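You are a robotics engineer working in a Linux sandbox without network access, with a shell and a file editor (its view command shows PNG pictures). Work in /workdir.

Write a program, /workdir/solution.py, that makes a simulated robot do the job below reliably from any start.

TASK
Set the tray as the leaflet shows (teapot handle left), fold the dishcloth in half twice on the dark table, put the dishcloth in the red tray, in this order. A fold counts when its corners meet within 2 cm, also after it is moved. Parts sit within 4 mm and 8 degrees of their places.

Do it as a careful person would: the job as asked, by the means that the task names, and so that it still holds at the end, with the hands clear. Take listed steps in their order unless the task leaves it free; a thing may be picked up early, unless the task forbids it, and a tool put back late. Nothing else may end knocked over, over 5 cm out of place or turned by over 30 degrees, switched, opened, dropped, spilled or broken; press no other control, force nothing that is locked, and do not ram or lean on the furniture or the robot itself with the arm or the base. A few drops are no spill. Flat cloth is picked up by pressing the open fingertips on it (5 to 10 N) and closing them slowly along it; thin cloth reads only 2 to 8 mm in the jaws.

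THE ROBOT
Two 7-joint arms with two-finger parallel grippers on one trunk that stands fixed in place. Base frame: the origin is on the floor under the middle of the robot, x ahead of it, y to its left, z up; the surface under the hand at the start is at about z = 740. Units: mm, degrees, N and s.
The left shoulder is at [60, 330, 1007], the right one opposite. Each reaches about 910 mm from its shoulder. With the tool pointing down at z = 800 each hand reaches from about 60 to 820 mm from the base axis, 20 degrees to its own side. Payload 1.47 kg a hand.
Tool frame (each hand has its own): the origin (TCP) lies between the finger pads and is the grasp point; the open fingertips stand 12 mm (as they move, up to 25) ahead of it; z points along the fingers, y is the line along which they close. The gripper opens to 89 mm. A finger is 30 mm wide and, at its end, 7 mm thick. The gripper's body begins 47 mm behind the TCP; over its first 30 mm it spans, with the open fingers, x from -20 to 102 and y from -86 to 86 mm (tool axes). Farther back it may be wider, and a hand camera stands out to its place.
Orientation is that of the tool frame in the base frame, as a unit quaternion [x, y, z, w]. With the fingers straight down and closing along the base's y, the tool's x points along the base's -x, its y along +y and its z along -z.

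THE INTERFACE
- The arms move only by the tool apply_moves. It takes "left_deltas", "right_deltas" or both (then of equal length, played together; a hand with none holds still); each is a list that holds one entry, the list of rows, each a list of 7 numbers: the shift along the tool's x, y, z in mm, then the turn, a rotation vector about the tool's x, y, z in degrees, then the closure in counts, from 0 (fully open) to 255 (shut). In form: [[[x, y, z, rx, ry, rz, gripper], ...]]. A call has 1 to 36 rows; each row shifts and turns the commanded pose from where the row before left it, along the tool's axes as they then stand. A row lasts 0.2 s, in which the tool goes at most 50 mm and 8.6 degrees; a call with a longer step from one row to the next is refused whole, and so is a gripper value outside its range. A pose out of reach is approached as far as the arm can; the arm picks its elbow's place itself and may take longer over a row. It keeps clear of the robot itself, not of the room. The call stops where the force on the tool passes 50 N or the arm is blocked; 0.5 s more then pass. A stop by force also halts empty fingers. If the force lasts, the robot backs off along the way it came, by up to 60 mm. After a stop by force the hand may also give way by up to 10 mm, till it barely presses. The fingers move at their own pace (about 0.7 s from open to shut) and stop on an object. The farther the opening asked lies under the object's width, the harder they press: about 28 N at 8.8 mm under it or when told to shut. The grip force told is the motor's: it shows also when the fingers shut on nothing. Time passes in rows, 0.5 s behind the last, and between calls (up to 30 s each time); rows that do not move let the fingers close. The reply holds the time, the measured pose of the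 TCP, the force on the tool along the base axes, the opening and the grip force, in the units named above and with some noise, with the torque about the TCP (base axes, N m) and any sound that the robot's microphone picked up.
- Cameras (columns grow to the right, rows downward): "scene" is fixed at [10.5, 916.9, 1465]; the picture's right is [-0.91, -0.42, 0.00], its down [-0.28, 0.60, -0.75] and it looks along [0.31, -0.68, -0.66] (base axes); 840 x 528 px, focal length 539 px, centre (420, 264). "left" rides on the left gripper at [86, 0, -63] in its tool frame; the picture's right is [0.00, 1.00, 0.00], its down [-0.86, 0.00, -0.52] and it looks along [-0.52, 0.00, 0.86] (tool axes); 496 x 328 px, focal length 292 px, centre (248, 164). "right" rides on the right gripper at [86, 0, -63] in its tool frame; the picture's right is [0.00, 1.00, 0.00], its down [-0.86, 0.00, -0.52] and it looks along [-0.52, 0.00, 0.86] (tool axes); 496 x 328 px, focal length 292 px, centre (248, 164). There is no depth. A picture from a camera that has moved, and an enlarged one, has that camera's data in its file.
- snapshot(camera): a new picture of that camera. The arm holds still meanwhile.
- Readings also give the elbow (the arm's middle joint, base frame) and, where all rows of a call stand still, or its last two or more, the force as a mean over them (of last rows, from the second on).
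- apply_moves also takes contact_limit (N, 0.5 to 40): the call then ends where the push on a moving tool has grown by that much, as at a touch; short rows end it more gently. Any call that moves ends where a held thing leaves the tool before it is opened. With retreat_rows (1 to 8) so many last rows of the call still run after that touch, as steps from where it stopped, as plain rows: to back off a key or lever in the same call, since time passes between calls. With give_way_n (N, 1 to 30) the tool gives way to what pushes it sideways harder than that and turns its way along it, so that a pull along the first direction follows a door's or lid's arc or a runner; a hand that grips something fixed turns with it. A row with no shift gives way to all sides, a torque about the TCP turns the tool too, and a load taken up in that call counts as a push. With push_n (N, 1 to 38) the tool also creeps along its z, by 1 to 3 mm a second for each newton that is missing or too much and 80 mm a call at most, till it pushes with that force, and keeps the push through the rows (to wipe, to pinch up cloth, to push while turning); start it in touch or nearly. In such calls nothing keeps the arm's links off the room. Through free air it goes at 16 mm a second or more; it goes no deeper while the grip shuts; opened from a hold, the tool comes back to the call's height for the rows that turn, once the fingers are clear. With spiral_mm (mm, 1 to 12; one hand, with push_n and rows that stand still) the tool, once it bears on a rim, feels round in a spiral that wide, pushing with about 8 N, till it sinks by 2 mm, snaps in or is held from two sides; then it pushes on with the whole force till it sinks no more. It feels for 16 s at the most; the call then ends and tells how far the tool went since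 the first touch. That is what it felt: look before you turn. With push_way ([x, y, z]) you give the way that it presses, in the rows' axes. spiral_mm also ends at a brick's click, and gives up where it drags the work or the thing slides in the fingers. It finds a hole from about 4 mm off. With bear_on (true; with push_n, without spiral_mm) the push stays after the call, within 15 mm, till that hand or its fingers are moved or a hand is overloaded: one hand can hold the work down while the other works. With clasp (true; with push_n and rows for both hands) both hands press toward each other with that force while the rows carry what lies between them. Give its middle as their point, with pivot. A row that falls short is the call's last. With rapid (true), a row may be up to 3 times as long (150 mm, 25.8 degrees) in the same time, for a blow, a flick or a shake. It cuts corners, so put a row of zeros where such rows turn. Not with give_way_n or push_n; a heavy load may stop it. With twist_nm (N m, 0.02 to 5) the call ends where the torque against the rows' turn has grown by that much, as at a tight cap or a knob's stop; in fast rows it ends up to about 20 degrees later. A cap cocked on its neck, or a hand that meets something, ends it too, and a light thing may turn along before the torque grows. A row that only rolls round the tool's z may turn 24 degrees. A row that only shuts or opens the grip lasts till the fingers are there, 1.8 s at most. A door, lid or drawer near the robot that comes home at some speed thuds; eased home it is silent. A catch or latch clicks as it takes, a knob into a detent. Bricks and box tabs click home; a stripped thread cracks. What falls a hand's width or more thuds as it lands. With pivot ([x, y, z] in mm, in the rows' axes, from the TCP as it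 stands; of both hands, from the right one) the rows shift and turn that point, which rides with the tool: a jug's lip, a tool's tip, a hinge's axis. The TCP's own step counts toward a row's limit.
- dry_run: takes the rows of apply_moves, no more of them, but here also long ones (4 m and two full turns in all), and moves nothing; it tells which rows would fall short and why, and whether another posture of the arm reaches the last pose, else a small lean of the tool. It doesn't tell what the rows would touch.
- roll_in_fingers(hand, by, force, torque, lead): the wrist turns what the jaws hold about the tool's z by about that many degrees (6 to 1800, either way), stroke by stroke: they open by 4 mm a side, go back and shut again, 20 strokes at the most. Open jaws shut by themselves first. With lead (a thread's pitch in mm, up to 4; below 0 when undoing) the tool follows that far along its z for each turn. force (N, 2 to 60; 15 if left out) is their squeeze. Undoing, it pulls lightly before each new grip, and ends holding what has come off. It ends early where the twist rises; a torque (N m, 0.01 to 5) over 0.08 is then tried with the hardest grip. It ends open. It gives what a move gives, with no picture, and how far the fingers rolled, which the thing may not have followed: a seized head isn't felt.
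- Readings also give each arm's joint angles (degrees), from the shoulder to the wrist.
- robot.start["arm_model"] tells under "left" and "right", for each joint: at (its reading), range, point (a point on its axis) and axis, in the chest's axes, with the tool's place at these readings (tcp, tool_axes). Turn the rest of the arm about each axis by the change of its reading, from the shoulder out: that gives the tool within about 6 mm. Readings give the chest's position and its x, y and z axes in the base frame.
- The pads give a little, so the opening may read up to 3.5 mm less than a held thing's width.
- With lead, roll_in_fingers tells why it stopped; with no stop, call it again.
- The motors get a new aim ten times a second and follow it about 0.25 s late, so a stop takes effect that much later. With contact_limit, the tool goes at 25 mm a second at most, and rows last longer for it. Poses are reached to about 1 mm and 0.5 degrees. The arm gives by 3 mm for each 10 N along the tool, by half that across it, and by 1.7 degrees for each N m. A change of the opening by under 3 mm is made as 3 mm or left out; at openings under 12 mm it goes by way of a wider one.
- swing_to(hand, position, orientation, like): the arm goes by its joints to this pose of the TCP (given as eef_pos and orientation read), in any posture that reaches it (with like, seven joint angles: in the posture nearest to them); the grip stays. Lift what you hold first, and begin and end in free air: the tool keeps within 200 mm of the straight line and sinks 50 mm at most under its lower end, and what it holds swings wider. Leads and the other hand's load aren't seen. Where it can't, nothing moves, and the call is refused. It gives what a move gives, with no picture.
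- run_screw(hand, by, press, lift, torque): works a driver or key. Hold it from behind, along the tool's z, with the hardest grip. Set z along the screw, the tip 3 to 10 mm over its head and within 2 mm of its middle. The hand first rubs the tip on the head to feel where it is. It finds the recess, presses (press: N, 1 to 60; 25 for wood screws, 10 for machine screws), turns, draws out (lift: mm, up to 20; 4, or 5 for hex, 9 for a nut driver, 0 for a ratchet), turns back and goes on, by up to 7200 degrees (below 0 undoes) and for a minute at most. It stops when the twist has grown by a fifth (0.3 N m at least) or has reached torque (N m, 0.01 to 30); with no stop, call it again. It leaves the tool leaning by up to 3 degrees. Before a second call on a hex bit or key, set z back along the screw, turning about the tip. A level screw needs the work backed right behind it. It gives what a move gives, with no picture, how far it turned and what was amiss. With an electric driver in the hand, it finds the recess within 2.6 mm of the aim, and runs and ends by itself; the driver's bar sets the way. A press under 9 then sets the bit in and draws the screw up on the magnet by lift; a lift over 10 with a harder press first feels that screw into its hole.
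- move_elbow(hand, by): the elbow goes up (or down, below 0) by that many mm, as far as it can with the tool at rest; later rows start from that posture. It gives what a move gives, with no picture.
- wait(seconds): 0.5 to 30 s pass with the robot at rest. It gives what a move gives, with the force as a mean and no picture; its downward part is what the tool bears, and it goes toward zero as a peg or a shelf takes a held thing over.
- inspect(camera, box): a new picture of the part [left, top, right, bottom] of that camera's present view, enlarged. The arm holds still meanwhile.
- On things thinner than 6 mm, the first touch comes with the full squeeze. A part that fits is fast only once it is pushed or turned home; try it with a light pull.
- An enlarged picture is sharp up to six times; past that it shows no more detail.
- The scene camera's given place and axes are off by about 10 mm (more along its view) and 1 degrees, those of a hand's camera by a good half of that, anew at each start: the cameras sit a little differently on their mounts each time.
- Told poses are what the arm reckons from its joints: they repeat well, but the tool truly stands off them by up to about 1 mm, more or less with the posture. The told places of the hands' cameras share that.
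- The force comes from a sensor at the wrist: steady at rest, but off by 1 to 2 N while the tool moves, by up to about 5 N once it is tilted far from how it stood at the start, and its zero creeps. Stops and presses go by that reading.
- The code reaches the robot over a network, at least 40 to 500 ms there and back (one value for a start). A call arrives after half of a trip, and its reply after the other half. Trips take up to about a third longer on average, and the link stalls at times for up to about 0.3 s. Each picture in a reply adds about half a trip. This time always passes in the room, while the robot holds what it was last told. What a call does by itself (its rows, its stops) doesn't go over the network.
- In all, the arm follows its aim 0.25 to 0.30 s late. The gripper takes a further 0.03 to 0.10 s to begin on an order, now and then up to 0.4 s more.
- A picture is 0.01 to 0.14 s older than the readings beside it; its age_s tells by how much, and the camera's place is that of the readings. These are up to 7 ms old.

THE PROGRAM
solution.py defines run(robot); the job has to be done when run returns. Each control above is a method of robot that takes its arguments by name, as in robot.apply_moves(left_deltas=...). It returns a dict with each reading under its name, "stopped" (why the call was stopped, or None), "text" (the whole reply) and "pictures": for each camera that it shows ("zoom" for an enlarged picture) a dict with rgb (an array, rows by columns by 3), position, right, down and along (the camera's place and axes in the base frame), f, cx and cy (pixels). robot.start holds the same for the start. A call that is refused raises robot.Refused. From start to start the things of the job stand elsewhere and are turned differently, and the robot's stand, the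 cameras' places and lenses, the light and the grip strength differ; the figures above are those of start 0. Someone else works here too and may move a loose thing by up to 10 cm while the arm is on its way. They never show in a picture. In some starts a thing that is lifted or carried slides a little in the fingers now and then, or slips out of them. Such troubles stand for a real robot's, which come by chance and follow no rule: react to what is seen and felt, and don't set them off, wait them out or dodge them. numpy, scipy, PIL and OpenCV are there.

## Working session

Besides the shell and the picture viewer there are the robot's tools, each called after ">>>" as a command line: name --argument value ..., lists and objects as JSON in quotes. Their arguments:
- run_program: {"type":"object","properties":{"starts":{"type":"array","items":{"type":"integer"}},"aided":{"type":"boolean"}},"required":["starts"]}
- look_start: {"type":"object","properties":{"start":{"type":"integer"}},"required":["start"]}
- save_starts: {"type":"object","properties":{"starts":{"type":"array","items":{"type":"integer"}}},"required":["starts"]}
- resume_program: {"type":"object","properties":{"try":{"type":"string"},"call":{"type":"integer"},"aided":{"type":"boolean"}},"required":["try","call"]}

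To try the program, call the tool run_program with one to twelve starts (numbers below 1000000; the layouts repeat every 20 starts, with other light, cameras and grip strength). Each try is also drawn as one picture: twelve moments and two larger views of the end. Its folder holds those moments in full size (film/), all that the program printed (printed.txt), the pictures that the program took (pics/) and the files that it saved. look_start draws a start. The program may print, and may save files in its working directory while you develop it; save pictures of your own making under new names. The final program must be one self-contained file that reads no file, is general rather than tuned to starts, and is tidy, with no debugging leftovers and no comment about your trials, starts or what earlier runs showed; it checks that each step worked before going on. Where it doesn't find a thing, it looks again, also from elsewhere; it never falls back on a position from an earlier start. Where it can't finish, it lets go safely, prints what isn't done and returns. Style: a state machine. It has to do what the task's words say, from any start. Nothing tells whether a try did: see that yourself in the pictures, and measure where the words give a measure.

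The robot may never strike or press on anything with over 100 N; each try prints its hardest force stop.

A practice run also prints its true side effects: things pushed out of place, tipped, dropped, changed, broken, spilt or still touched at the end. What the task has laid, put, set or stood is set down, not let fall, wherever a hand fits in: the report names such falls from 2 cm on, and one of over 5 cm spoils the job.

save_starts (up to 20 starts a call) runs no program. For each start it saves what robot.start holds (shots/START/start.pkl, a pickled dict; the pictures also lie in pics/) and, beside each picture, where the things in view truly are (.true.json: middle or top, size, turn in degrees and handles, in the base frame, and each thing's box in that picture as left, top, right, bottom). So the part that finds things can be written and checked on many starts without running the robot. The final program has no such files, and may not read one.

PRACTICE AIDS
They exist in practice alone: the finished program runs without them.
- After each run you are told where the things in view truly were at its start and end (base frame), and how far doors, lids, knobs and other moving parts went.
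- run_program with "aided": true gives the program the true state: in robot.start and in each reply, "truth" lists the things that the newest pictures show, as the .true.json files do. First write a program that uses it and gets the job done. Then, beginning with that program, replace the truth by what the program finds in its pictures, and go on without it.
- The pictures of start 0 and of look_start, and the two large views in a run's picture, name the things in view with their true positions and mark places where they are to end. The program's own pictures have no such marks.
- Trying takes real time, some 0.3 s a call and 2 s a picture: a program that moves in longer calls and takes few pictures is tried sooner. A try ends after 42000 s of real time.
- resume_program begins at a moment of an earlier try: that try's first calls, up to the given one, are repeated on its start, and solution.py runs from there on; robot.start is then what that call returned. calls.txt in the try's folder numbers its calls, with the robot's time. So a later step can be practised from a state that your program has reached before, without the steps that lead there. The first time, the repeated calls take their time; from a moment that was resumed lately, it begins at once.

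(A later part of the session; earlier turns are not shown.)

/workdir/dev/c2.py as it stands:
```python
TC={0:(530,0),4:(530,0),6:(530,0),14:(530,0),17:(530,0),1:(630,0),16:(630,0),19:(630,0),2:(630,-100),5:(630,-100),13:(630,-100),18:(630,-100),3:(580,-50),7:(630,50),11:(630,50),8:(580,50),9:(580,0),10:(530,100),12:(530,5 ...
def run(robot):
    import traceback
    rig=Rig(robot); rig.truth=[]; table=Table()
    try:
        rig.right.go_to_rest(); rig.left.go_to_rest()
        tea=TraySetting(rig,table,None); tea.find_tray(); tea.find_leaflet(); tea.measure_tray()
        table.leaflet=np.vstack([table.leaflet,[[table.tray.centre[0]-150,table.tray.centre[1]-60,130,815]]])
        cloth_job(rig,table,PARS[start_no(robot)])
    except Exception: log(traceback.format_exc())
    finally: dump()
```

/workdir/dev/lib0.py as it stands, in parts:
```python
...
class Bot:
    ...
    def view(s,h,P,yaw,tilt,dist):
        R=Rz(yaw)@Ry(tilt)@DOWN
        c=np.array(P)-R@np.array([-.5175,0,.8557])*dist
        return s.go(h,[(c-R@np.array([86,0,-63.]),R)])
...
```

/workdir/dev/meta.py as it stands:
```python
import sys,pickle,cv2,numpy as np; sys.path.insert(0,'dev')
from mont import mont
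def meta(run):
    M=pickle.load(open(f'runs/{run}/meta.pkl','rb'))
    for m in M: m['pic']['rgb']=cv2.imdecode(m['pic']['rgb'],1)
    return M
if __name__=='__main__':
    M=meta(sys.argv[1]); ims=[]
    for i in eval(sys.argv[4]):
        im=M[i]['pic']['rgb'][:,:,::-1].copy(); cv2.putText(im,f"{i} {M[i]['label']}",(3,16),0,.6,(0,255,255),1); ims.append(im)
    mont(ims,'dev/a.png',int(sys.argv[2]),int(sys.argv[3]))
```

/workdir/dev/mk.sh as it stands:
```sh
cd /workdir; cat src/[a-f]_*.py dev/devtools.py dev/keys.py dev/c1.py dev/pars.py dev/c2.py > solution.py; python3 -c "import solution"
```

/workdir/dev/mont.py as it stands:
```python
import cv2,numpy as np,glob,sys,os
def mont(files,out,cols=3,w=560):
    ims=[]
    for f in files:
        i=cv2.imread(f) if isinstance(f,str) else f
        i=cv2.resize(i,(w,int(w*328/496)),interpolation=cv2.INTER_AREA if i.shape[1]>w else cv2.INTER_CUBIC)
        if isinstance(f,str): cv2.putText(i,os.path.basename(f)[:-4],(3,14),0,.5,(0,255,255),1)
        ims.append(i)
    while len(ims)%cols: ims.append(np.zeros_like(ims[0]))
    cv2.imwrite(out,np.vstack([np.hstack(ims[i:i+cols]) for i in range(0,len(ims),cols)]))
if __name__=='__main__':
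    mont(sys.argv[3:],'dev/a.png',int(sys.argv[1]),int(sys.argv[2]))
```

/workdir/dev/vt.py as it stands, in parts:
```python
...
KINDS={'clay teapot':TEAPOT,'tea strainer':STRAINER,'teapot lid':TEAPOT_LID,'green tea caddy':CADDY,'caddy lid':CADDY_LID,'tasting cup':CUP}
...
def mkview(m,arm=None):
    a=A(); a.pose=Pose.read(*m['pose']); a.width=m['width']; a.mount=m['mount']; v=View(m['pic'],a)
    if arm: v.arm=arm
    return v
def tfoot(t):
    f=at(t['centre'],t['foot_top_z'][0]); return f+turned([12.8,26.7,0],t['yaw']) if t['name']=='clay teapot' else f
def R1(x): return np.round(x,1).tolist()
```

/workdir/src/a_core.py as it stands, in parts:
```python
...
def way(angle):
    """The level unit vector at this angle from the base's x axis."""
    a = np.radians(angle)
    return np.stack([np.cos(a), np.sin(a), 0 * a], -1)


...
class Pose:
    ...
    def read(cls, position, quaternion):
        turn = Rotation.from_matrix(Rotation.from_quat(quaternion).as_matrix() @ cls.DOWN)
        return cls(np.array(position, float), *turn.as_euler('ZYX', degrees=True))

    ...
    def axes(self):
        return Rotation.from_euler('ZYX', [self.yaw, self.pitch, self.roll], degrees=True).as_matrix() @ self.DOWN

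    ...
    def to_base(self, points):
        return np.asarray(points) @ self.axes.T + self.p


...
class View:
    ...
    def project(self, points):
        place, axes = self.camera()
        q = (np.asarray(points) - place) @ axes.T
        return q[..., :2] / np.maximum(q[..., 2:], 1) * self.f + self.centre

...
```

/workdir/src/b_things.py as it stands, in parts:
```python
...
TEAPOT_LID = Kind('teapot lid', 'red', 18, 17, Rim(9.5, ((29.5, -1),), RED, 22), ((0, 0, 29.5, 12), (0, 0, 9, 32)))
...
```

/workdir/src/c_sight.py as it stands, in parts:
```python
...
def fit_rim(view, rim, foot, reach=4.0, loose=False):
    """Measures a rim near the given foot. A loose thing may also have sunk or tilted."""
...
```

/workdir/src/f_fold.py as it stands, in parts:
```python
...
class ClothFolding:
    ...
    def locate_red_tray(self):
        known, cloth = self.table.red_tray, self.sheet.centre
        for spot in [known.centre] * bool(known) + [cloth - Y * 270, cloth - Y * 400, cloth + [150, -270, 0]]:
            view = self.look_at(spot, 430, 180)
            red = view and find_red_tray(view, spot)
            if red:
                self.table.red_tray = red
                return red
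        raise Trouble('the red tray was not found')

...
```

```bash
cd /workdir && cat src/c_sight.py dev/devtools.py dev/ts.sh dev/zz.py; head -c 600 dev/keys.py
```

```text
# ---------------------------------------------------------------- finding outlines

def shade(rgb, tone):
    return np.log(rgb + 12) @ tone


class Slopes:
    """The ways in which a tone rises across a plan, whatever the contrast."""

    def __init__(self, plan, tone, faint=0.02):
        self.plan = plan
        slopes = np.array(np.gradient(plan.blur(shade(plan.rgb, tone), 0.8 * plan.scale), plan.scale), np.float32)
        self.ways = slopes / np.sqrt((slopes ** 2).sum(0) + faint ** 2) * plan.seen

    def match(self, points, rises):
        """For each cell, how well the tone rises along these ways at these offsets from it: 1 at best."""
        cells = np.rint(points[:, :2] / self.plan.scale).astype(int)
        half = abs(cells).max()
        total = 0
        for ways, rise in zip(self.ways, rises.T):
            kernel = np.zeros((2 * half + 1,) * 2, np.float32)
            np.add.at(kernel, tuple((cells + half).T), rise / len(points))
            total = total + cv2.filter2D(ways, -1, kernel, borderType=cv2.BORDER_CONSTANT)
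        return total

    def best(self, points, rises, turns, reach=None):
        """The score, place and turn with which an outline fits best, within reach of the plan's middle."""
        fits, margin = [], 0 if reach is None else int(len(self.plan.seen) / 2 - reach / self.plan.scale)
        for turn in turns:
            score = self.match(turned(points, turn), turned(rises, turn))
            score = score[margin:len(score) - margin, margin:len(score) - margin]
            cell = np.add(np.unravel_index(score.argmax(), score.shape), margin)
            fits.append((score.max(), self.plan.place(cell), turn))
        return max(fits, key=lambda fit: fit[0])


def rectangle(half):
    """Points round a rectangle, and the ways into it."""
    sides = [(sign * half[k] * axis + np.arange(3 - half[1 - k], half[1 - k], 3)[:, None] * other, -sign * axis)
             for k, (axis, other) in enumerate(((X, Y), (Y, X))) for sign in (1, -1)]
    return np.vstack([p for p, _ in sides]), np.vstack([np.tile(n, (len(p), 1)) for p, n in sides])


def circles(rim, count=72):
    """For points round a rim's edges: the radius, the way outward, and the sign of the edge."""
    radius, sign = np.repeat(np.array(rim.edges), count, axis=0).T
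    return radius, np.tile(way(np.arange(count) * 360 / count), (len(rim.edges), 1)), sign


def trace(view, points, rises, tone, reach):
    """Seeks an edge near each point, along the way in which the tone rises. Returns its pixels and steepness."""
    pixel = float(np.linalg.norm(points.mean(0) - view.told_place)) / view.f
    steps = np.arange(-reach - 2 * pixel, reach + 2 * pixel, pixel / 5)
    rgb, seen = view.colours(points[:, None] + rises[:, None] * steps[:, None])
    slope = gaussian_filter1d((rgb / (rgb.mean(1, keepdims=True) + 12)) @ tone, 3, axis=1, order=1) * 5
    peaks = (slope >= np.roll(slope, 1, 1)) & (slope >= np.roll(slope, -1, 1)) & (abs(steps) <= reach)
    best = (slope * peaks * (1 - 0.5 * (steps / reach) ** 2)).argmax(1)
    steepness = np.where(seen.all(1), (slope * peaks)[np.arange(len(points)), best], np.nan)
    return view.project(points + rises * steps[best, None]), steepness


class Fit(NamedTuple):
    """A measured rim: the foot below it, its axis, and the shares of it that were in sight and that fitted."""
    foot: np.ndarray
    axis: np.ndarray
    seen: float
    support: float

    @property
    def good(self):
        return self.seen > 0.55 and self.support > 0.48


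def fit_rim(view, rim, foot, reach=4.0, loose=False):
    """Measures a rim near the given foot. A loose thing may also have sunk or tilted."""
    radius, outward, sign = circles(rim)
    place, _ = view.camera()
    start = foot + Z * rim.height
    pixel = float(np.linalg.norm(start - place)) / view.f
    stiffness = np.array([0, 0, 0.05, 0.1, 0.1] if loose else [0, 0, 1e3, 1e3, 1e3])

    def frame(state):
        return start + state[:3], Rotation.from_rotvec([*state[3:], 0], degrees=True)

    def offsets(state, pixels, radii):
        centre, tilt = frame(state)
        rays, axis = view.onto(pixels, TABLE) - place, tilt.apply(Z)
        return np.linalg.norm(place + rays * ((centre - place) @ axis / (rays @ axis))[:, None] - centre, axis=1) - radii

    state = np.zeros(5)
    for band in (reach, reach / 2, 2 * pixel, 2 * pixel):
        centre, tilt = frame(state)
        pixels, steep = trace(view, centre + tilt.apply(outward * radius[:, None]), tilt.apply(outward * sign[:, None]),
                              rim.tone, max(band, 2 * pixel))
        good = np.nan_to_num(steep) > 0.025
        if good.sum() < 15:
            return Fit(foot, Z, np.isfinite(steep).mean(), 0.0)
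        state = least_squares(lambda v: np.r_[offsets(v, pixels[good], radius[good]), v * stiffness], state,
                              loss='cauchy', f_scale=max(band / 4, pixel / 2), x_scale='jac').x
    centre, tilt = frame(state)
    fitted = (abs(offsets(state, pixels[good], radius[good])) < max(1.2 * pixel, 0.7)).sum()
    return Fit(centre - tilt.apply(Z) * rim.height, tilt.apply(Z), np.isfinite(steep).mean(), fitted / np.isfinite(steep).sum())


# ---------------------------------------------------------------- seeing the tea things

def colour_of(view, centre, radius):
    rgb, _ = view.colours((centre + radius * way(np.arange(0, 360, 10)))[None])
    red, green, blue = np.median(rgb[0], axis=0) + 4
    if green > 1.1 * red and green > 1.05 * blue:
        return 'green'
    return 'red' if red > 1.25 * green else 'white' if blue > 0.72 * red else 'brown'


def handle_heading(view, foot):
    """The turn at which the teapot's handle and spout stand out red from their sides, and how clearly (up to 1)."""
    angles = np.arange(360.0)
    score = 0
    for offset, weight, stations in ((0, 1.0, [(r, 37 + 0.3 * (r - 42), 9.5) for r in range(54, 89, 4)]),
                                     (-90, 0.5, [(r, 57 - 1.1 * (68 - r), 7.5) for r in range(54, 66, 3)])):
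        for radius, height, half in stations:
            aside = np.array([-half - 3, -half + 3, half - 3, half + 3])
            rgb, seen = view.colours(foot + Z * height + (radius * way(angles + offset))[:, None]
                                     + aside[:, None] * way(angles + offset + 90)[:, None])
            red = np.where(seen, shade(rgb, RED - GREEN), np.nan)
            steps = np.tanh(np.array([red[:, 1] - red[:, 0], red[:, 2] - red[:, 3]]) / 0.2)
            score = score + weight * np.nansum(steps, axis=0)
    score = gaussian_filter1d(score, 2.5, mode='wrap')
    return float(wrap(angles[score.argmax()])), float(min(score.max() / 9, 1))


class Sighting(NamedTuple):
    part: Part
    score: float


def sight_part(view, kind, foot, reach=2.5):
    """The part of this kind that stands within reach of the foot, or None."""
    fit = fit_rim(view, kind.rim, foot, reach)
    if not fit.good or colour_of(view, fit.foot + Z * kind.rim.height, kind.rim.face) != kind.colour:
        return None
    turn, clear = handle_heading(view, fit.foot) if kind is TEAPOT else (0.0, 1.0)
    return Sighting(Part(kind, fit.foot, turn), fit.support * (fit.seen * clear) ** 0.5) if clear > 0.4 else None


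def find_parts(view, kind, near, half):
    """The parts of this kind that stand within half of near, whose height is that of their feet. The best is first."""
    plan = Plan(view, near + Z * kind.rim.height, half + 35, 1.5)
    radius, outward, sign = circles(kind.rim)
    score = Slopes(plan, kind.rim.tone).match(outward * (radius - 0.7 * sign)[:, None], outward * sign[:, None])
    cells = sorted(plan.peaks(score, 0.35, 15), key=lambda c: -score[tuple(c)])
    centres = [c for c in map(plan.place, cells) if colour_of(view, c, kind.rim.face) == kind.colour]
    sightings = [sight_part(view, kind, at(centre, near[2])) for centre in centres[:12]]
    return distinct([s for s in sightings if s and apart(s.part.foot, near) < half])


def distinct(sightings):
    """The sightings, the best first, without those that overlap a better one."""
    kept = []
    for sighting in sorted(sightings, key=lambda s: -s.score):
        if all(apart(sighting.part.foot, other.part.foot) > 40 for other in kept):
            kept.append(sighting)
    return kept


def ring_rim(index):
    radius = RINGS[index, 2]
    return Rim(0, ((radius - 1.7, 1), (radius + 1.7, -1)), (RED + GREEN) / 2, radius)


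def see_rings(view, tray, reach):
    """The centres of the tray's rings that show clearly, by their index."""
    fits = {k: fit_rim(view, ring_rim(k), tray.ring(k), reach) for k in range(len(RINGS))}
    return {k: fit.foot for k, fit in fits.items() if fit.seen > 0.8 and fit.support > 0.75}


def tray_through(rings, tray):
    """The tray that has its rings nearest to these centres."""
    def misfit(v):
        return np.concatenate([(Tray(at(v, TABLE), v[2]).ring(k) - centre)[:2] for k, centre in rings]
                              + [[0.2 * (v[2] - tray.turn)]])

    x, y, turn = least_squares(misfit, [*tray.centre[:2], tray.turn], loss='soft_l1', f_scale=0.5).x
    return Tray(at([x, y], TABLE), turn)


def fit_tray(view, tray, ends=(0,)):
    """The tray near this one whose rings fit the view best. It seems raised or sunk if the camera sits amiss."""
    edges = [circles(ring_rim(k)) for k in range(len(RINGS))]
    points = np.vstack([at(ring, 0) + out * radius[:, None] for ring, (radius, out, _) in zip(RINGS, edges)])
    rises = np.vstack([out * sign[:, None] for _, out, sign in edges])
    turns = [wrap(tray.turn + end + k) for end in ends for k in range(-3, 4)]
    lifts = [0] if view.arm.calibrated else np.arange(-24, 25, 4)
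    plans = [Plan(view, at(tray.centre, RING_TOP + lift), 170) for lift in lifts]
    _, centre, turn = max((Slopes(plan, ring_rim(0).tone).best(points, rises, turns, 30) for plan in plans),
                          key=lambda fit: fit[0])
    return Tray(centre - Z * (RING_TOP - TABLE), turn)


def find_tray(view, near):
    """The bamboo tray as this view shows it, or None."""
    slopes = Slopes(Plan(view, at(near, TABLE + 16), 420, 3.0), GREEN - BLUE)
    score, centre, turn = slopes.best(*rectangle(TRAY_HALF), range(-90, 90, 3))
    if score < 0.4:
        return None
    tray = fit_tray(view, Tray(centre, turn), (0, 180))
    return Tray(at(tray.centre, TABLE), tray.turn)


def find_leaflet(view, tray):
    """Cylinders that enclose the leaflet on its stand, found by its foot beyond the tray; or None."""
    foot = np.arange(-208, 209, 3)[:, None] * Y
    slopes = Slopes(Plan(view, at(tray.centre + 200 * X, TABLE + 2), 400, 3.0), BLUE, faint=0.04)
    slopes.ways[:, :slopes.plan.cell(tray.centre + 50 * X)[0]] = 0
    score, centre, turn = slopes.best(foot, np.tile(X, (len(foot), 1)), np.arange(-30, 31, 1.5))
    if score < 0.85:
        return None
    grid = np.array([(x, y, 0) for x in np.linspace(6, 196, 11) for y in np.linspace(-212, 212, 21)])
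    return np.c_[(turned(grid, turn) + centre)[:, :2], np.full(len(grid), 14), TABLE + np.minimum(grid[:, 0] + 16, 196) * 1.4]


import pickle
META=[]
def log(*a):
    with open('log.txt','a') as f: print(*[np.round(x,1).tolist() if isinstance(x,(np.ndarray,float,np.floating)) else x for x in a],file=f)
TRUTH={}
_look=Arm.look
def look(self,label=''):
    r=self.rig.robot.snapshot(camera=self.name); p=dict(r['pictures'][self.name]); v=View(p,self)
    p['rgb']=cv2.imencode('.png',np.asarray(p['rgb'],np.uint8))[1]
    import inspect as I
    META.append(dict(label=label or I.stack()[1].function,pic=p,truth=r.get('truth'),pose=(self.reading('eef_pos'),self.reading('orientation')),width=self.width,arm=self.name,mount=self.mount.copy(),t=r.get('time_s')))
    self.rig.truth=r.get('truth')
    return v
Arm.look=look
def dump(): pickle.dump(META,open('meta.pkl','wb'))
_move=Rig.move
def move(self,paths,*a,**k):
    s=_move(self,paths,*a,**k)
    if s and 'spiral_mm' not in k and ('contact_limit' not in k or 'short' in s): log('STOP',self.reply['time_s'],s[:120],[(m.name,m.pose.p.round().tolist(),np.round(m.reading('joint angles')).tolist()) for m in paths],[l[:150] for l in self.reply['text'].split('\n') if 'reach' in l])
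    for l in self.reply['text'].split('\n'):
        if 'sound' in l.lower() or 'thud' in l or 'click' in l: log('SOUND',self.reply['time_s'],l[:100])
    return s
Rig.move=move
r=$1; shift; for s in $@; do echo "--- $s"; cut -c1-400 /workdir/runs/${r}_start$s/log.txt | tr -d ',' | sed 's/-0\.0 /0 /g; s/\.0\b//g' | awk '/^ /{printf "%s",$0;next}{printf "\n%s",$0}END{print ""}' | tr -s ' '; done
import sys,cv2,numpy as np
ims=[cv2.imread(f'runs/{sys.argv[1]}_start{s}/z.png') for s in sys.argv[2].split(',')]; ims=[i for i in ims if i is not None]; w=max(i.shape[1] for i in ims)
im=np.vstack([np.pad(i,((0,0),(0,w-i.shape[1]),(0,0))) for i in ims]); sc=float(sys.argv[3]) if len(sys.argv)>3 else 1
cv2.imwrite('dev/a.png',cv2.resize(im,None,fx=sc,fy=sc,interpolation=cv2.INTER_AREA))
KEYS={0: [403, 363, 1054], 1: [420, 261, 1034], 2: [444, 130, 1059], 3: [400, 232, 1036], 4: [366, 284, 1084], 5: [424, 184, 1013], 6: [394, 242, 1077], 7: [427, 322, 1044], 8: [466, 387, 1014], 9: [392, 245, 1054], 10: [442, 433, 1057], 11: [386, 254, 1084], 12: [477, 405, 1020], 13: [445, 128, 1002], 14: [540, 344, 1003], 15: [487, 446, 996], 16: [392, 246, 1074], 17: [407, 221, 1082], 18: [625, 226, 976], 19: [412, 210, 1049]}
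def start_no(robot):
    p=np.array(robot.start['left_eef_pos']); return min(KEYS,key=lambda k:np.linalg.norm(p-KEYS[k]))
```

```bash
cd /workdir && python3 - <<'E'
p='src/f_fold.py'; s=open(p).read()
s=s.replace("""        for spot in [known.centre] * bool(known) + [cloth - Y * 270, cloth - Y * 400, cloth + [150, -270, 0]]:""","""        for spot in (known.centre if known else cloth - Y * 270, cloth - Y * 330, cloth + [150, -270, 0]):""")
open(p,'w').write(s)
E
sh dev/mk.sh
```

```text
(no output)
```

>>> run_program --starts '[8]' --aided true

```text
start 8: the program ran to its end; ended at 261 s after 98 calls; force stops 0; side effects: none; picture: runs/053_start8/film.png
truly, at the start (base frame, mm): clay teapot middle [324.0, 327.0, 772.0], turned -3.0 degrees; tea strainer middle [302.0, 192.0, 758.0], turned 75.0 degrees; teapot lid middle [299.0, 106.0, 756.0], turned 96.0 degrees; green tea caddy middle [401.0, 210.0, 775.0], turned 91.0 degrees; caddy lid middle [417.0, 93.0, 750.0], turned -84.0 degrees; tasting cup middle [323.0, 465.0, 765.0], turned 72.0 degrees; tasting cup middle [492.0, 542.0, 765.0], turned -27.0 degrees; tasting cup middle [629.0, 555.0, 765.0], turned 134.0 degrees; tasting cup middle [429.0, 456.0, 765.0], turned -8.0 degrees; dishcloth middle [425.0, -88.0, 741.0], its own corners [[251.0, 57.0, 741.0], [248.0, -217.0, 741.0], [591.0, -227.0, 741.0], [594.0, 47.0, 742.0]], 100% lying open; dark table top [580.0, 50.0, 740.0], turned -90.0 degrees; towel basket top [450.0, -350.0, 745.0], turned -90.0 degrees; bamboo tea tray middle [535.0, 275.0, 748.0], turned -90.0 degrees; tea tray leaflet middle [762.0, 263.0, 873.0], turned -84.0 degrees; red tray middle [450.0, -350.0, 755.0], turned -90.0 degrees
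truly, at the end (base frame, mm): clay teapot middle [324.0, 327.0, 772.0], turned -3.0 degrees; tea strainer middle [302.0, 192.0, 758.0], turned 75.0 degrees; teapot lid middle [299.0, 106.0, 756.0], turned 96.0 degrees; green tea caddy middle [401.0, 210.0, 775.0], turned 91.0 degrees; caddy lid middle [416.0, 100.0, 750.0], turned -84.0 degrees; tasting cup middle [323.0, 465.0, 765.0], turned 72.0 degrees; tasting cup middle [629.0, 555.0, 765.0], turned 134.0 degrees; dishcloth middle [453.0, -330.0, 750.0], its own corners [[378.0, -256.0, 763.0], [380.0, -256.0, 763.0], [382.0, -275.0, 756.0], [390.0, -256.0, 756.0]], 27% lying open; dark table top [580.0, 50.0, 740.0], turned -90.0 degrees; towel basket top [450.0, -350.0, 745.0], turned -90.0 degrees; red tray middle [450.0, -350.0, 755.0], turned -90.0 degrees; bamboo tea tray middle [535.0, 275.0, 748.0], turned -90.0 degrees; tea tray leaflet middle [762.0, 263.0, 873.0], turned -84.0 degrees
```

```bash
cd /workdir && sh dev/ts.sh 053 8
```

```text
--- 8

PAR {'PIN': True} flat [355 283] mg [13 -11] red [450 -351] 0 e1 [[-9 3] [-10 5]] [178 287]
w 8.3 12.5 cor ([-1 2] [0 0]) cor None down 1 -51 18|12 -52 11|10 -4 -2 max 54 53
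STACK 1 -7 10|10 -15 11|10 -5 -2 max 21 18 size [174 143] stag [-9 12] toperr [0 2] 2 0
w 0 10.9
_TRAY 2 0 0|4 -19 -7|12 0 -7 max 20 20 size [183 144] stag [-6 20] toperr [1 2] 1 1
```

```bash
cd /workdir && python3 dev/zz.py 053 8 1.5
```

```text
(no output)
```

View /workdir/dev/a.png

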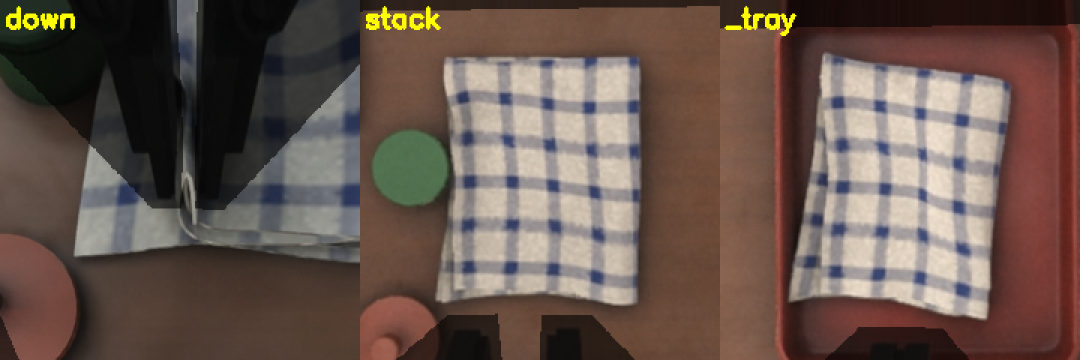

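```bash
cd /workdir && sh dev/ts.sh 049 126 131 129; grep -l "slipped out" runs/*/log.txt; ls runs | wc -l; grep -l "TEA END\|^END" runs/*/log.txt | wc -l; cat dev/v10.py dev/vt.py; head -c 1500 runs/049_start126/calls.txt
```

```text
--- 126

STOP 73.7 stopped in row 3 (left hand): the held thing left the tool; the commanded pose is now the measured one [('left' [304 320 836] [-10 -36 15 171 12 44 23])] []
TROUBLE carry the teapot slipped out of the fingers 72.3 pic 15 [-4.4 -2.4 0 0 0] 58.1 [304.5 319.9 835.9]
STOP 140.8 stopped in row 9 (left hand): the held thing left the tool; the commanded pose is now the measured one [('left' [375 298 867] [0 -21 6 156 2 46 -24])] []
TROUBLE carry the way was not free (stopped in row 9 (left hand): the held thing left the tool; the commanded pose is now the measured one) 136.9 pic 30 [-24.6 27.4 68 45 52] 58.1 [374.6 297.9 866.6]
TROUBLE survey the teapot was not found 163.3 pic 46 [-22.8 26.9 70 46 55] 88.9 [371.5 606.6 1069.8]
TEA END 9 210.1 []
--- 131

STOP 60 stopped in row 3 (left hand): the held thing left the tool; the commanded pose is now the measured one [('left' [428 382 837] [-10 -6 2 148 0 38 19])] []
TROUBLE carry the teapot slipped out of the fingers 58.4 pic 13 [-6.4 -3 0 3 0] 58.1 [428.4 382.2 837.1]
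TROUBLE grip the teapot is not where it was 100.6 pic 25 [77.8 -32.3 0 4 0] 83.9 [434.9 386.4 838.6]
slide caddy lid 58 [-4.9 0 3.8] err [-4 1.3 -3.2 1]
off caddy lid [-5.2 1.5 3 19]
slide cup 63 [-0.4 0 -6.4] err [0.8 -0.2 0.3 0]
STOP 363.4 stopped in row 5 (left hand): the held thing left the tool; the commanded pose is now the measured one [('left' [637 522 846] [-24 34 6 91 -4 55 25])] []
TROUBLE carry the way was not free (stopped in row 5 (left hand): the held thing left the tool; the commanded pose is now the measured one) 360.2 pic 78 [73 -8.6 7 88] 37.8 [637.3 521.9 845.8]
TROUBLE survey the cup was not found 385.8 pic 94 [73 -8.6 7 88] 88.9 [468 656.9 1068.2]
TEA END 1 427.1 [0 4 0 0 9 0 5 5 0 -1]
--- 129

TROUBLE grip the teapot is not where it was 54.4 pic 12 [44 -41.2 0 8 0] 84.1 [354.1 309.1 838.5]
slide caddy lid 45 [3.5 0 -2.5] err [4 -1.9 2.3 0]
TROUBLE set_down the caddy lid did not go into its place 227.4 pic 46 [-177.1 -70.4 -72 6] 51.6 [579.8 135.5 842.5]
STOP 308 the move fell short [('left' [405 62 804] [43 10 -5 136 1 34 17])] []
TROUBLE survey the caddy lid was not found 333.3 pic 62 [-3.1 2.6 -56 0] 88.7 [418.3 606.1 1066.6]
TEA END 5 377.6 [0 4 0 0 16 14 12 14 14 14 14 14 14 12 13 14 15 15 13 30]
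runs/049_start126/log.txt
runs/049_start131/log.txt
235
36
exec(open('dev/vt.py').read())
import glob
def measure(view,kind,foot,slides):
    pose=view.pose
    fits=[fit_rim(view,kind.rim,pose.to_base(foot+s),5,loose=True) for s in slides]
    fit=max(fits,key=lambda f:f.support*(f.seen>0.4))
    return (fit.foot-pose.p)@pose.axes,fit.axis@pose.axes,fit.seen,fit.support
SL=[np.array([x,0,z]) for x in (0,-6,6,-12,12) for z in (0,-6,6,-12,12) if np.hypot(x,z)<14]
for d in sorted(glob.glob('runs/04[5-7]_start*')):
    M=meta(d[5:]); out=[]
    for i,m in enumerate(M):
        if m['label']=='carry':
            v0,v1=mkview(M[i-1]),mkview(m)
            T=[min([t for t in mm['truth'] if t['name'] in KINDS],key=lambda t:np.linalg.norm(tfoot(t)+Z*KINDS[t['name']].grip+Z*24-v.pose.p)) for mm,v in ((M[i-1],v0),(m,v1))]
            k=KINDS[T[0]['name']]; f=[(tfoot(t)-v.pose.p)@v.pose.axes for t,v in zip(T,(v0,v1))]
            a=measure(v0,k,f[0],SL[:1]); t0=time.time(); b=measure(v1,k,f[0],SL); dt=time.time()-t0
            e=b[0]-a[0]-(f[1]-f[0])
            if np.linalg.norm(e)>2.2 or np.linalg.norm(f[1]-f[0])>2.5 or min(a[3],b[3])<.84: print(d[5:],i,k.name,'true',R1(f[1]-f[0]),T[1]['tilt'],'est',R1(b[0]-a[0]),R1(57*(b[1]-a[1])[:2]),np.round([a[3],b[2],b[3]],2))
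print(dt)
import sys,time; sys.path.insert(0,'dev')
for f in ('a_core','b_things','c_sight'): exec(open(f'src/{f}.py').read())
from meta import meta
KINDS={'clay teapot':TEAPOT,'tea strainer':STRAINER,'teapot lid':TEAPOT_LID,'green tea caddy':CADDY,'caddy lid':CADDY_LID,'tasting cup':CUP}
class A: pass
def mkview(m,arm=None):
    a=A(); a.pose=Pose.read(*m['pose']); a.width=m['width']; a.mount=m['mount']; v=View(m['pic'],a)
    if arm: v.arm=arm
    return v
def tfoot(t):
    f=at(t['centre'],t['foot_top_z'][0]); return f+turned([12.8,26.7,0],t['yaw']) if t['name']=='clay teapot' else f
def R1(x): return np.round(x,1).tolist()
1 3.6 s swing_to
2 7.1 s swing_to
3 10.8 s apply_moves
4 10.9 s snapshot
5 16.4 s apply_moves
6 16.5 s snapshot
7 20.6 s apply_moves
8 20.7 s snapshot
9 25.9 s apply_moves
10 26.0 s snapshot
11 31.3 s apply_moves
12 31.4 s snapshot
13 36.7 s apply_moves
14 36.8 s snapshot
15 41.2 s apply_moves
16 41.3 s snapshot
17 44.7 s apply_moves
18 44.8 s snapshot
19 48.0 s apply_moves
20 48.1 s snapshot
21 52.7 s apply_moves
22 52.8 s snapshot
23 59.5 s apply_moves
24 59.6 s snapshot
25 61.2 s apply_moves
26 63.4 s swing_to
27 66.0 s apply_moves
28 66.1 s snapshot
29 67.5 s apply_moves
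30 68.5 s apply_moves
31 68.7 s snapshot
32 70.4 s apply_moves
33 72.3 s apply_moves
34 72.4 s snapshot
35 73.7 s apply_moves
36 73.9 s snapshot
37 75.4 s apply_moves
38 77.3 s apply_moves
39 81.0 s apply_moves
40 81.1 s snapshot
41 84.1 s apply_moves
42 84.2 s snapshot
43 88.2 s apply_moves
44 88.3 s snapshot
45 92.3 s apply_moves
46 92.4 s snapshot
47 96.4 s apply_moves
48 96.6 s snapshot
49 100.5 s apply_moves
50 100.6 s snapshot
51 104.9 s apply_moves
52 105.0 s snapshot
53 108.2 s apply_moves
54 108.3 s snapshot
55 111.6 s apply_moves
56 111.7 s snapshot
57 116.2 s apply_moves
58 116.3 s snapshot
59 122.9 s apply_moves
60 123.0 s snapshot
61 124.6 s apply_moves
62 127.0 s swing_to
63 129.5 s apply_moves
64 129.6 s snapshot
65 131.0 s apply_moves
66 132.1 s apply_moves
67 133.2 s apply_moves
68 133.3 s snapshot
69 135.0 s apply_moves
70 136.9 s apply_moves
71 137.1 s snapshot
72 138.4 s apply_moves
73
```

```bash
cd /workdir && cat dev/meta.py && python3 - <<'E'
exec(open('dev/vt.py').read())
for r,idx,name in (('049_start126',(27,28,29,30,31,35),'clay teapot'),('049_start131',(75,76,77,78,80,85),'tasting cup')):
    M=meta(r)
    for i in idx:
        print(i,M[i]['label'],R1(M[i]['pose'][0]),[{k:t[k] for k in t if k in('centre','foot_top_z','tilt','yaw')} for t in M[i]['truth'] if t['name']==name and (name!='tasting cup' or t['centre'][1]>450)])
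E
python3 dev/meta.py 049_start126 3 1200 "29 35 36" && cp dev/a.png dev/m0.png; python3 dev/meta.py 049_start131 3 1200 "77 85 86"; python3 -c "
import cv2,numpy as np
cv2.imwrite('dev/a.png',np.vstack([cv2.imread('dev/m0.png'),cv2.imread('dev/a.png')]))"
```

```text
import sys,pickle,cv2,numpy as np; sys.path.insert(0,'dev')
from mont import mont
def meta(run):
    M=pickle.load(open(f'runs/{run}/meta.pkl','rb'))
    for m in M: m['pic']['rgb']=cv2.imdecode(m['pic']['rgb'],1)
    return M
if __name__=='__main__':
    M=meta(sys.argv[1]); ims=[]
    for i in eval(sys.argv[4]):
        im=M[i]['pic']['rgb'][:,:,::-1].copy(); cv2.putText(im,f"{i} {M[i]['label']}",(3,16),0,.6,(0,255,255),1); ims.append(im)
    mont(ims,'dev/a.png',int(sys.argv[2]),int(sys.argv[3]))
27 grip [307.8, 322.9, 838.0] [{'centre': [296.0, 296.0, 772.0], 'yaw': 0.0, 'tilt': 0, 'foot_top_z': [740.0, 804.0]}]
28 __init__ [308.3, 323.4, 817.2] [{'centre': [296.0, 297.0, 772.0], 'yaw': 0.0, 'tilt': 0, 'foot_top_z': [740.0, 804.0]}]
29 trouble [374.6, 297.9, 866.6] [{'centre': [305.0, 286.0, 762.0], 'yaw': -45.0, 'tilt': 52, 'foot_top_z': [672.0, 853.0]}]
30 look_at [463.1, 230.0, 1188.0] [{'centre': [303.0, 287.0, 762.0], 'yaw': -46.0, 'tilt': 55, 'foot_top_z': [670.0, 853.0]}]
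31 look_at [526.1, 205.0, 1189.1] [{'centre': [303.0, 287.0, 762.0], 'yaw': -46.0, 'tilt': 55, 'foot_top_z': [670.0, 853.0]}]
35 look_at [288.3, 133.9, 1048.6] [{'centre': [303.0, 287.0, 762.0], 'yaw': -46.0, 'tilt': 55, 'foot_top_z': [670.0, 853.0]}]
75 grip [682.2, 586.9, 828.8] [{'centre': [681.0, 586.0, 765.0], 'yaw': -40.0, 'tilt': 0, 'foot_top_z': [740.0, 790.0]}]
76 __init__ [682.1, 586.0, 794.8] [{'centre': [681.0, 586.0, 765.0], 'yaw': -40.0, 'tilt': 0, 'foot_top_z': [740.0, 790.0]}]
77 trouble [637.3, 521.9, 845.8] [{'centre': [609.0, 595.0, 764.0], 'yaw': 46.0, 'tilt': 88, 'foot_top_z': [733.0, 795.0]}]
78 look_at [462.3, 229.8, 1189.6] [{'centre': [609.0, 595.0, 764.0], 'yaw': 46.0, 'tilt': 88, 'foot_top_z': [733.0, 795.0]}]
80 look_at [583.9, 239.6, 948.8] [{'centre': [609.0, 595.0, 764.0], 'yaw': 46.0, 'tilt': 88, 'foot_top_z': [733.0, 795.0]}]
85 look_at [508.2, 546.8, 1069.2] [{'centre': [609.0, 595.0, 764.0], 'yaw': 46.0, 'tilt': 88, 'foot_top_z': [733.0, 795.0]}]Traceback (most recent call last):
  File "/workdir/dev/meta.py", line 9, in <module>
    for i in eval(sys.argv[4]):
             ~~~~^^^^^^^^^^^^^
  File "<string>", line 1
    29 35 36
       ^^
SyntaxError: invalid syntax
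Traceback (most recent call last):
  File "/workdir/dev/meta.py", line 9, in <module>
    for i in eval(sys.argv[4]):
             ~~~~^^^^^^^^^^^^^
  File "<string>", line 1
    77 85 86
       ^^
SyntaxError: invalid syntax
Traceback (most recent call last):
  File "<string>", line 3, in <module>
    cv2.imwrite('dev/a.png',np.vstack([cv2.imread('dev/m0.png'),cv2.imread('dev/a.png')]))
                            ~~~~~~~~~^^^^^^^^^^^^^^^^^^^^^^^^^^^^^^^^^^^^^^^^^^^^^^^^^^^^
ValueError: all the input array dimensions except for the concatenation axis must match exactly, but along dimension 1, the array at index 0 has size 1680 and the array at index 1 has size 1080
```

View /workdir/dev/a.png

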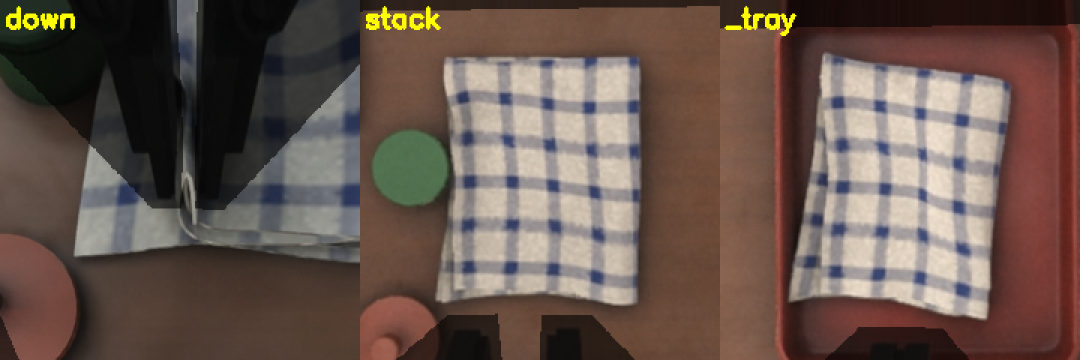

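```bash
cd /workdir && python3 dev/meta.py 049_start126 3 1200 "29,35,36" && cp dev/a.png dev/m0.png && python3 dev/meta.py 049_start131 3 1200 "77,85,86" && python3 -c "
import cv2,numpy as np
cv2.imwrite('dev/a.png',np.vstack([cv2.imread('dev/m0.png'),cv2.imread('dev/a.png')]))" && echo ok
```

```text
ok
```

View /workdir/dev/a.png

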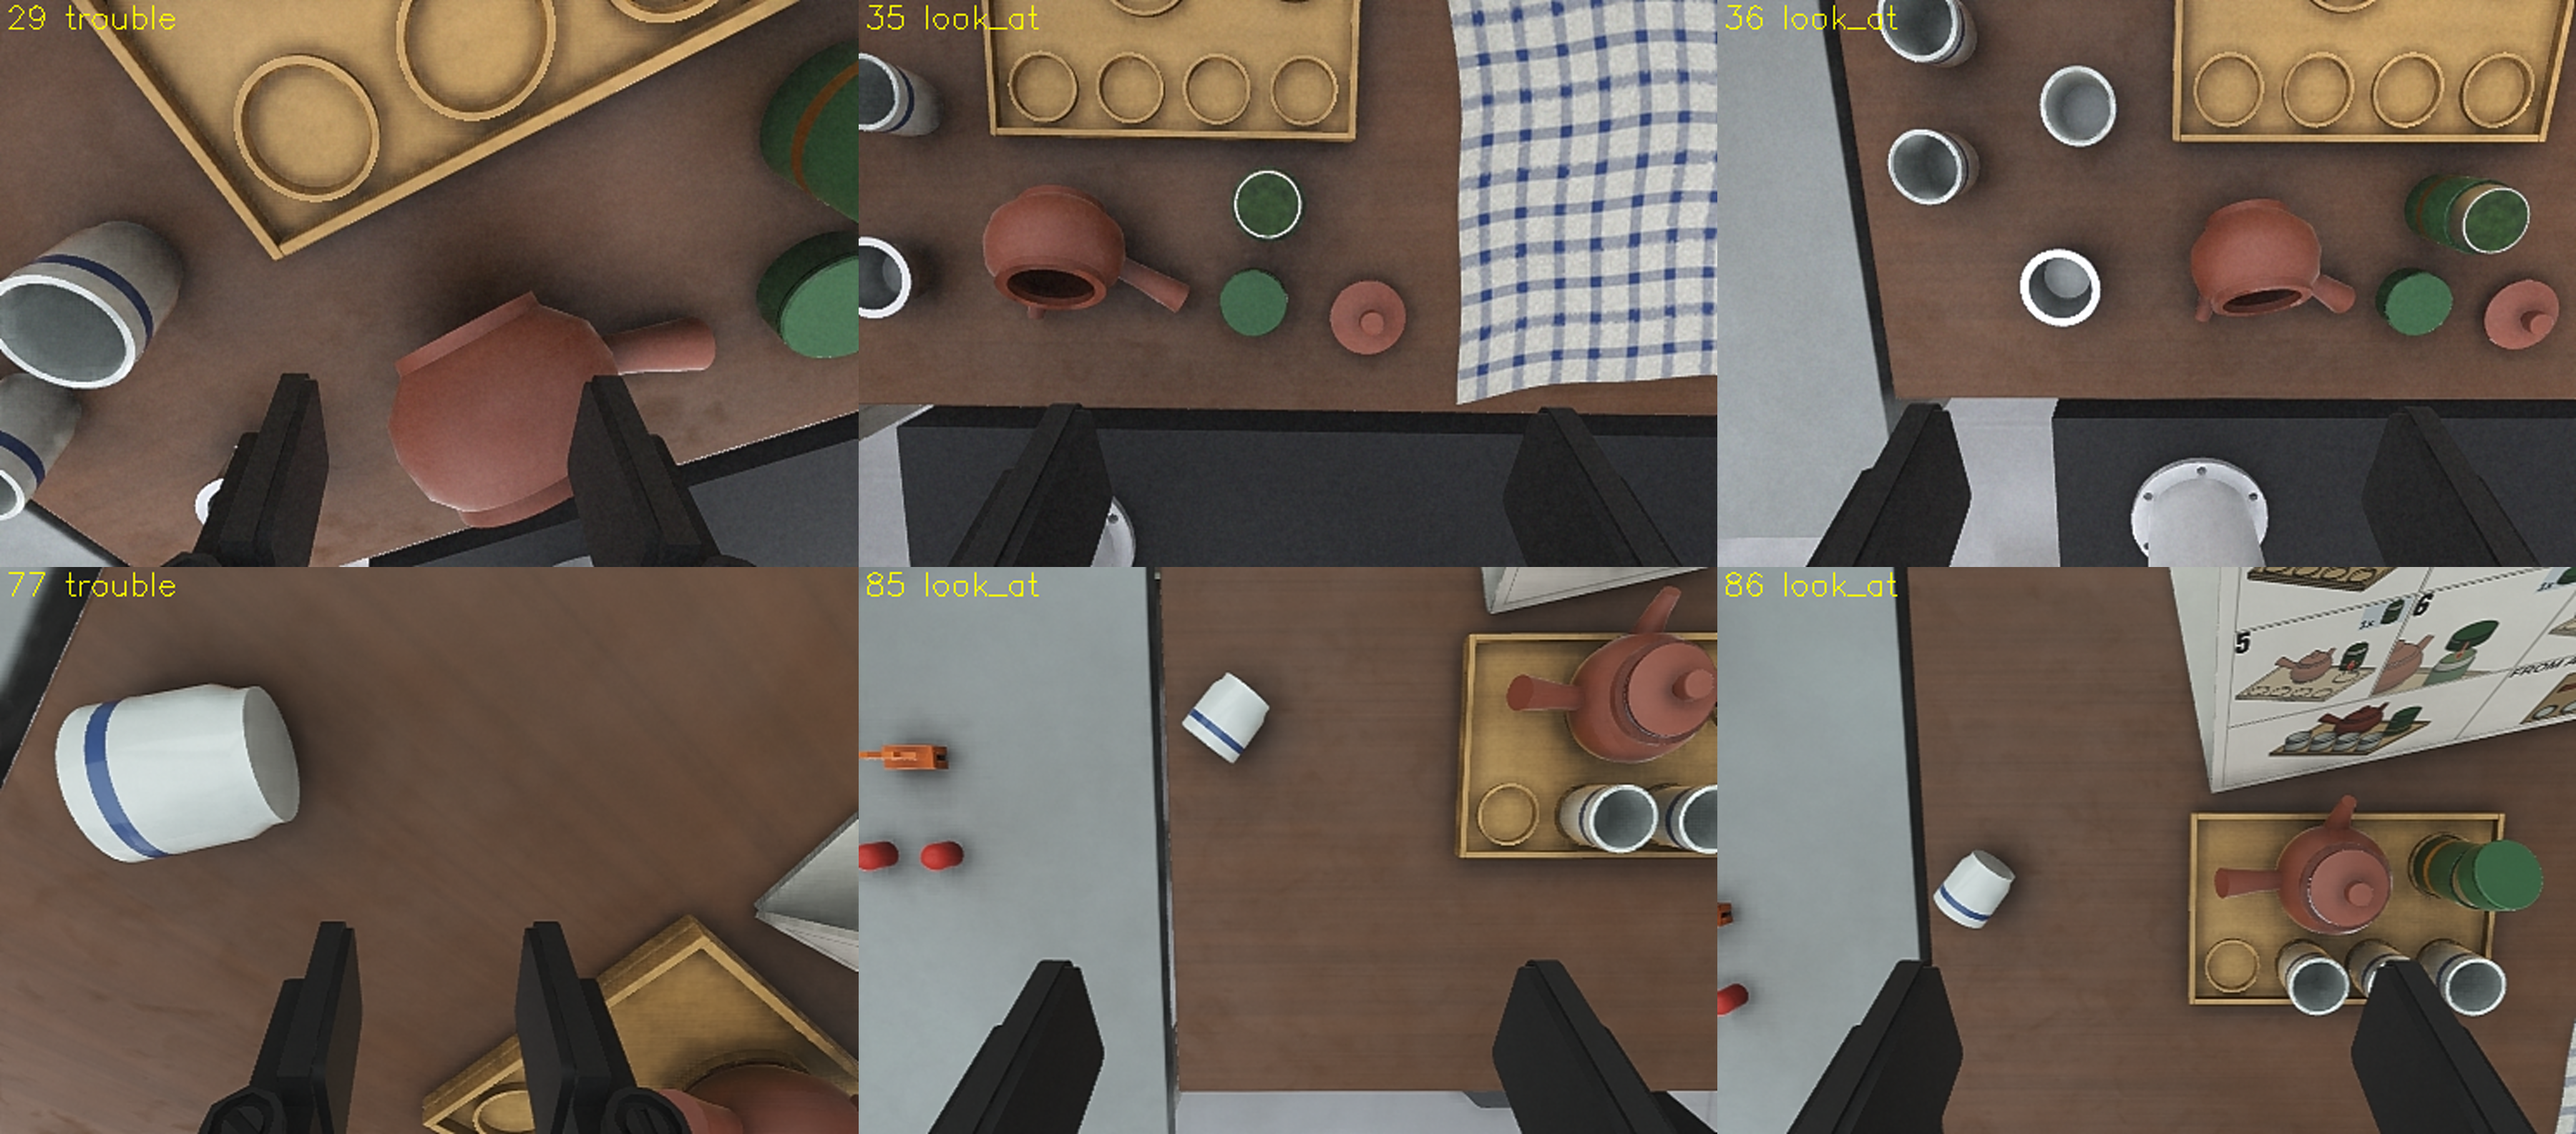

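```bash
cd /workdir && cat > dev/v12.py <<'E'
exec(open('dev/vt.py').read())
import glob
SLIDES = ((0, 0), (0, 6), (0, -6), (0, 12), (0, -12), (7, 0), (-7, 0), (7, 8), (-7, 8), (0, 18))
def measure(view,kind,foot,slides):
    pose=view.pose
    for x,z in slides:
        fit=fit_rim(view,kind.rim,pose.to_base(foot+[x,0,z]),5,loose=True)
        if fit.seen>.4 and fit.support>(.95 if x or z else .8): return fit
def outline(view,kind,fit,n):
    u=np.cross(fit.axis,view.pose.axes[:,1]); u/=np.linalg.norm(u); v=np.cross(fit.axis,u)
    a=way(np.linspace(0,360,n,endpoint=False)); return view.project(fit.foot+fit.axis*kind.rim.height+kind.rim.edges[-1][0]*(a[:,:1]*u+a[:,1:2]*v))
for d in sorted(glob.glob('runs/04[5-79]_start*')):
    M=meta(d[5:])
    for i,m in enumerate(M):
        if m['label']=='carry':
            v0,v1=mkview(M[i-1]),mkview(m)
            T=[min([t for t in mm['truth'] if t['name'] in KINDS],key=lambda t:np.linalg.norm(tfoot(t)+Z*KINDS[t['name']].grip+Z*24-v.pose.p)) for mm,v in ((M[i-1],v0),(m,v1))]
            k=KINDS[T[0]['name']]; f=[(np.array(t['centre'])-v.pose.p)@v.pose.axes for t,v in zip(T,(v0,v1))]
            f0=(tfoot(T[0])-v0.pose.p)@v0.pose.axes
            a=measure(v0,k,f0,SLIDES[:1]); b=measure(v1,k,f0,SLIDES)
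            tr=f[1]-f[0]
            if not(a and b):
                if np.linalg.norm(tr)>2.5 or k is not TEAPOT_LID: print(d[5:8],d[14:],i,k.name,'true',R1(tr),T[1]['tilt'],'none',bool(a),bool(b))
                continue
            est=(b.foot-v1.pose.p)@v1.pose.axes-(a.foot-v0.pose.p)@v0.pose.axes; tilt=57*(b.axis@v1.pose.axes-a.axis@v0.pose.axes)
            px=np.linalg.norm(outline(v0,k,a,36)[:,None]-outline(v1,k,b,1000),axis=2).min(1)
            if np.linalg.norm(est)>3 or np.linalg.norm(tr)>2.5: print(d[5:8],d[14:],i,k.name,'true',R1(tr),T[1]['tilt'],'est',R1(est),R1(tilt[:2]),'px',R1([px.mean(),px.max()]),np.round([a.support,b.support],2))
E
python3 dev/v12.py | tr -d ',[]'
```

```text
045 102 48 cup true -0.6 -0.2 0.2 0 none False True
045 105 52 cup true -0.7 0.6 -0.4 1 none False True
046 106 49 cup true 0.2 -0.2 -0.5 0 none False True
046 107 52 cup true -0.6 -1.3 -0.1 0 none True False
046 109 32 caddy lid true -0.4 0.9 -0.6 0 est 2.8 -0.0 -2.2 -1.9 1.2 px 1.1 2.7 1.   0.98
046 110 33 strainer true -0.9 -0.1 0.4 0 none True False
047 114 49 cup true -0.7 0.6 8.6 1 est -0.9 1.0 8.5 0.4 -0.9 px 12.4 17.7 1.   0.98
047 114 65 cup true -0.0 0.8 -10.4 0 est -0.8 0.1 -10.6 0.4 0.3 px 17.6 26.0 1. 1.
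047 116 33 caddy lid true 0.6 0.6 -0.7 0 est -2.9 0.8 2.0 3.6 -0.1 px 1.7 4.1 0.9  0.91
047 116 53 cup true 0.7 1.3 -0.2 0 none True False
047 118 50 cup true 0.5 -0.4 -0.2 0 none False True
047 118 60 cup true -0.1 -0.4 0.7 0 none False True
047 118 65 cup true 0.1 -0.5 -0.5 0 none False True
047 119 48 cup true -0.2 -0.7 -0.2 0 none False True
047 119 53 cup true 0.0 0.3 -0.0 1 none False True
047 120 52 cup true -0.2 0.6 0.1 1 none True False
047 121 60 cup true 0.8 0.5 10.8 0 est 0.3 -0.4 11.8 0.1 0.7 px 18.6 26.3 0.81 1.  
047 121 82 cup true -0.6 0.2 -7.9 4 none False False
047 123 59 cup true -0.2 -0.8 -0.1 0 none False True
049 124 46 caddy lid true 0.7 -0.4 -0.5 0 est -3.8 0.2 2.3 3.7 0.9 px 1.9 4.1 1.   0.91
049 124 61 cup true -0.7 -0.3 -0.8 0 none False True
049 125 32 caddy true 0.2 0.1 0.2 0 none False False
049 125 37 caddy lid true -0.8 0.4 0.1 0 none False False
049 125 42 cup true 0.3 0.2 -0.5 0 none False False
049 125 47 cup true -0.2 0.1 0.3 0 none False False
049 125 52 cup true 0.3 0.2 -0.7 0 none False False
049 125 57 cup true -0.8 0.3 0.2 0 none False False
049 127 52 cup true -0.2 -0.6 -0.5 0 none True False
049 128 28 caddy true -0.2 0.4 0.1 0 none False False
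049 128 33 caddy lid true -0.8 0.9 0.0 0 none False False
049 128 38 cup true 0.5 -0.3 0.5 0 none False False
049 128 43 cup true -0.4 0.9 -0.4 0 none False False
049 128 48 cup true 0.1 0.4 0.0 0 none False False
049 128 53 cup true 0.3 -0.4 -0.2 0 none False False
049 129 44 caddy lid true 0.2 -0.8 -0.2 0 est 3.5 -0.4 -2.4 -2.1 0.1 px 0.9 2.8 1.   0.88
049 131 57 caddy lid true -0.2 0.7 -0.4 1 est -5.2 0.1 3.9 5.3 -0.0 px 2.0 4.0 1.   0.96
049 131 62 cup true -0.5 0.4 -6.1 0 est -0.3 0.0 -6.4 0.2 0.1 px 10.7 15.2 1. 1.
```

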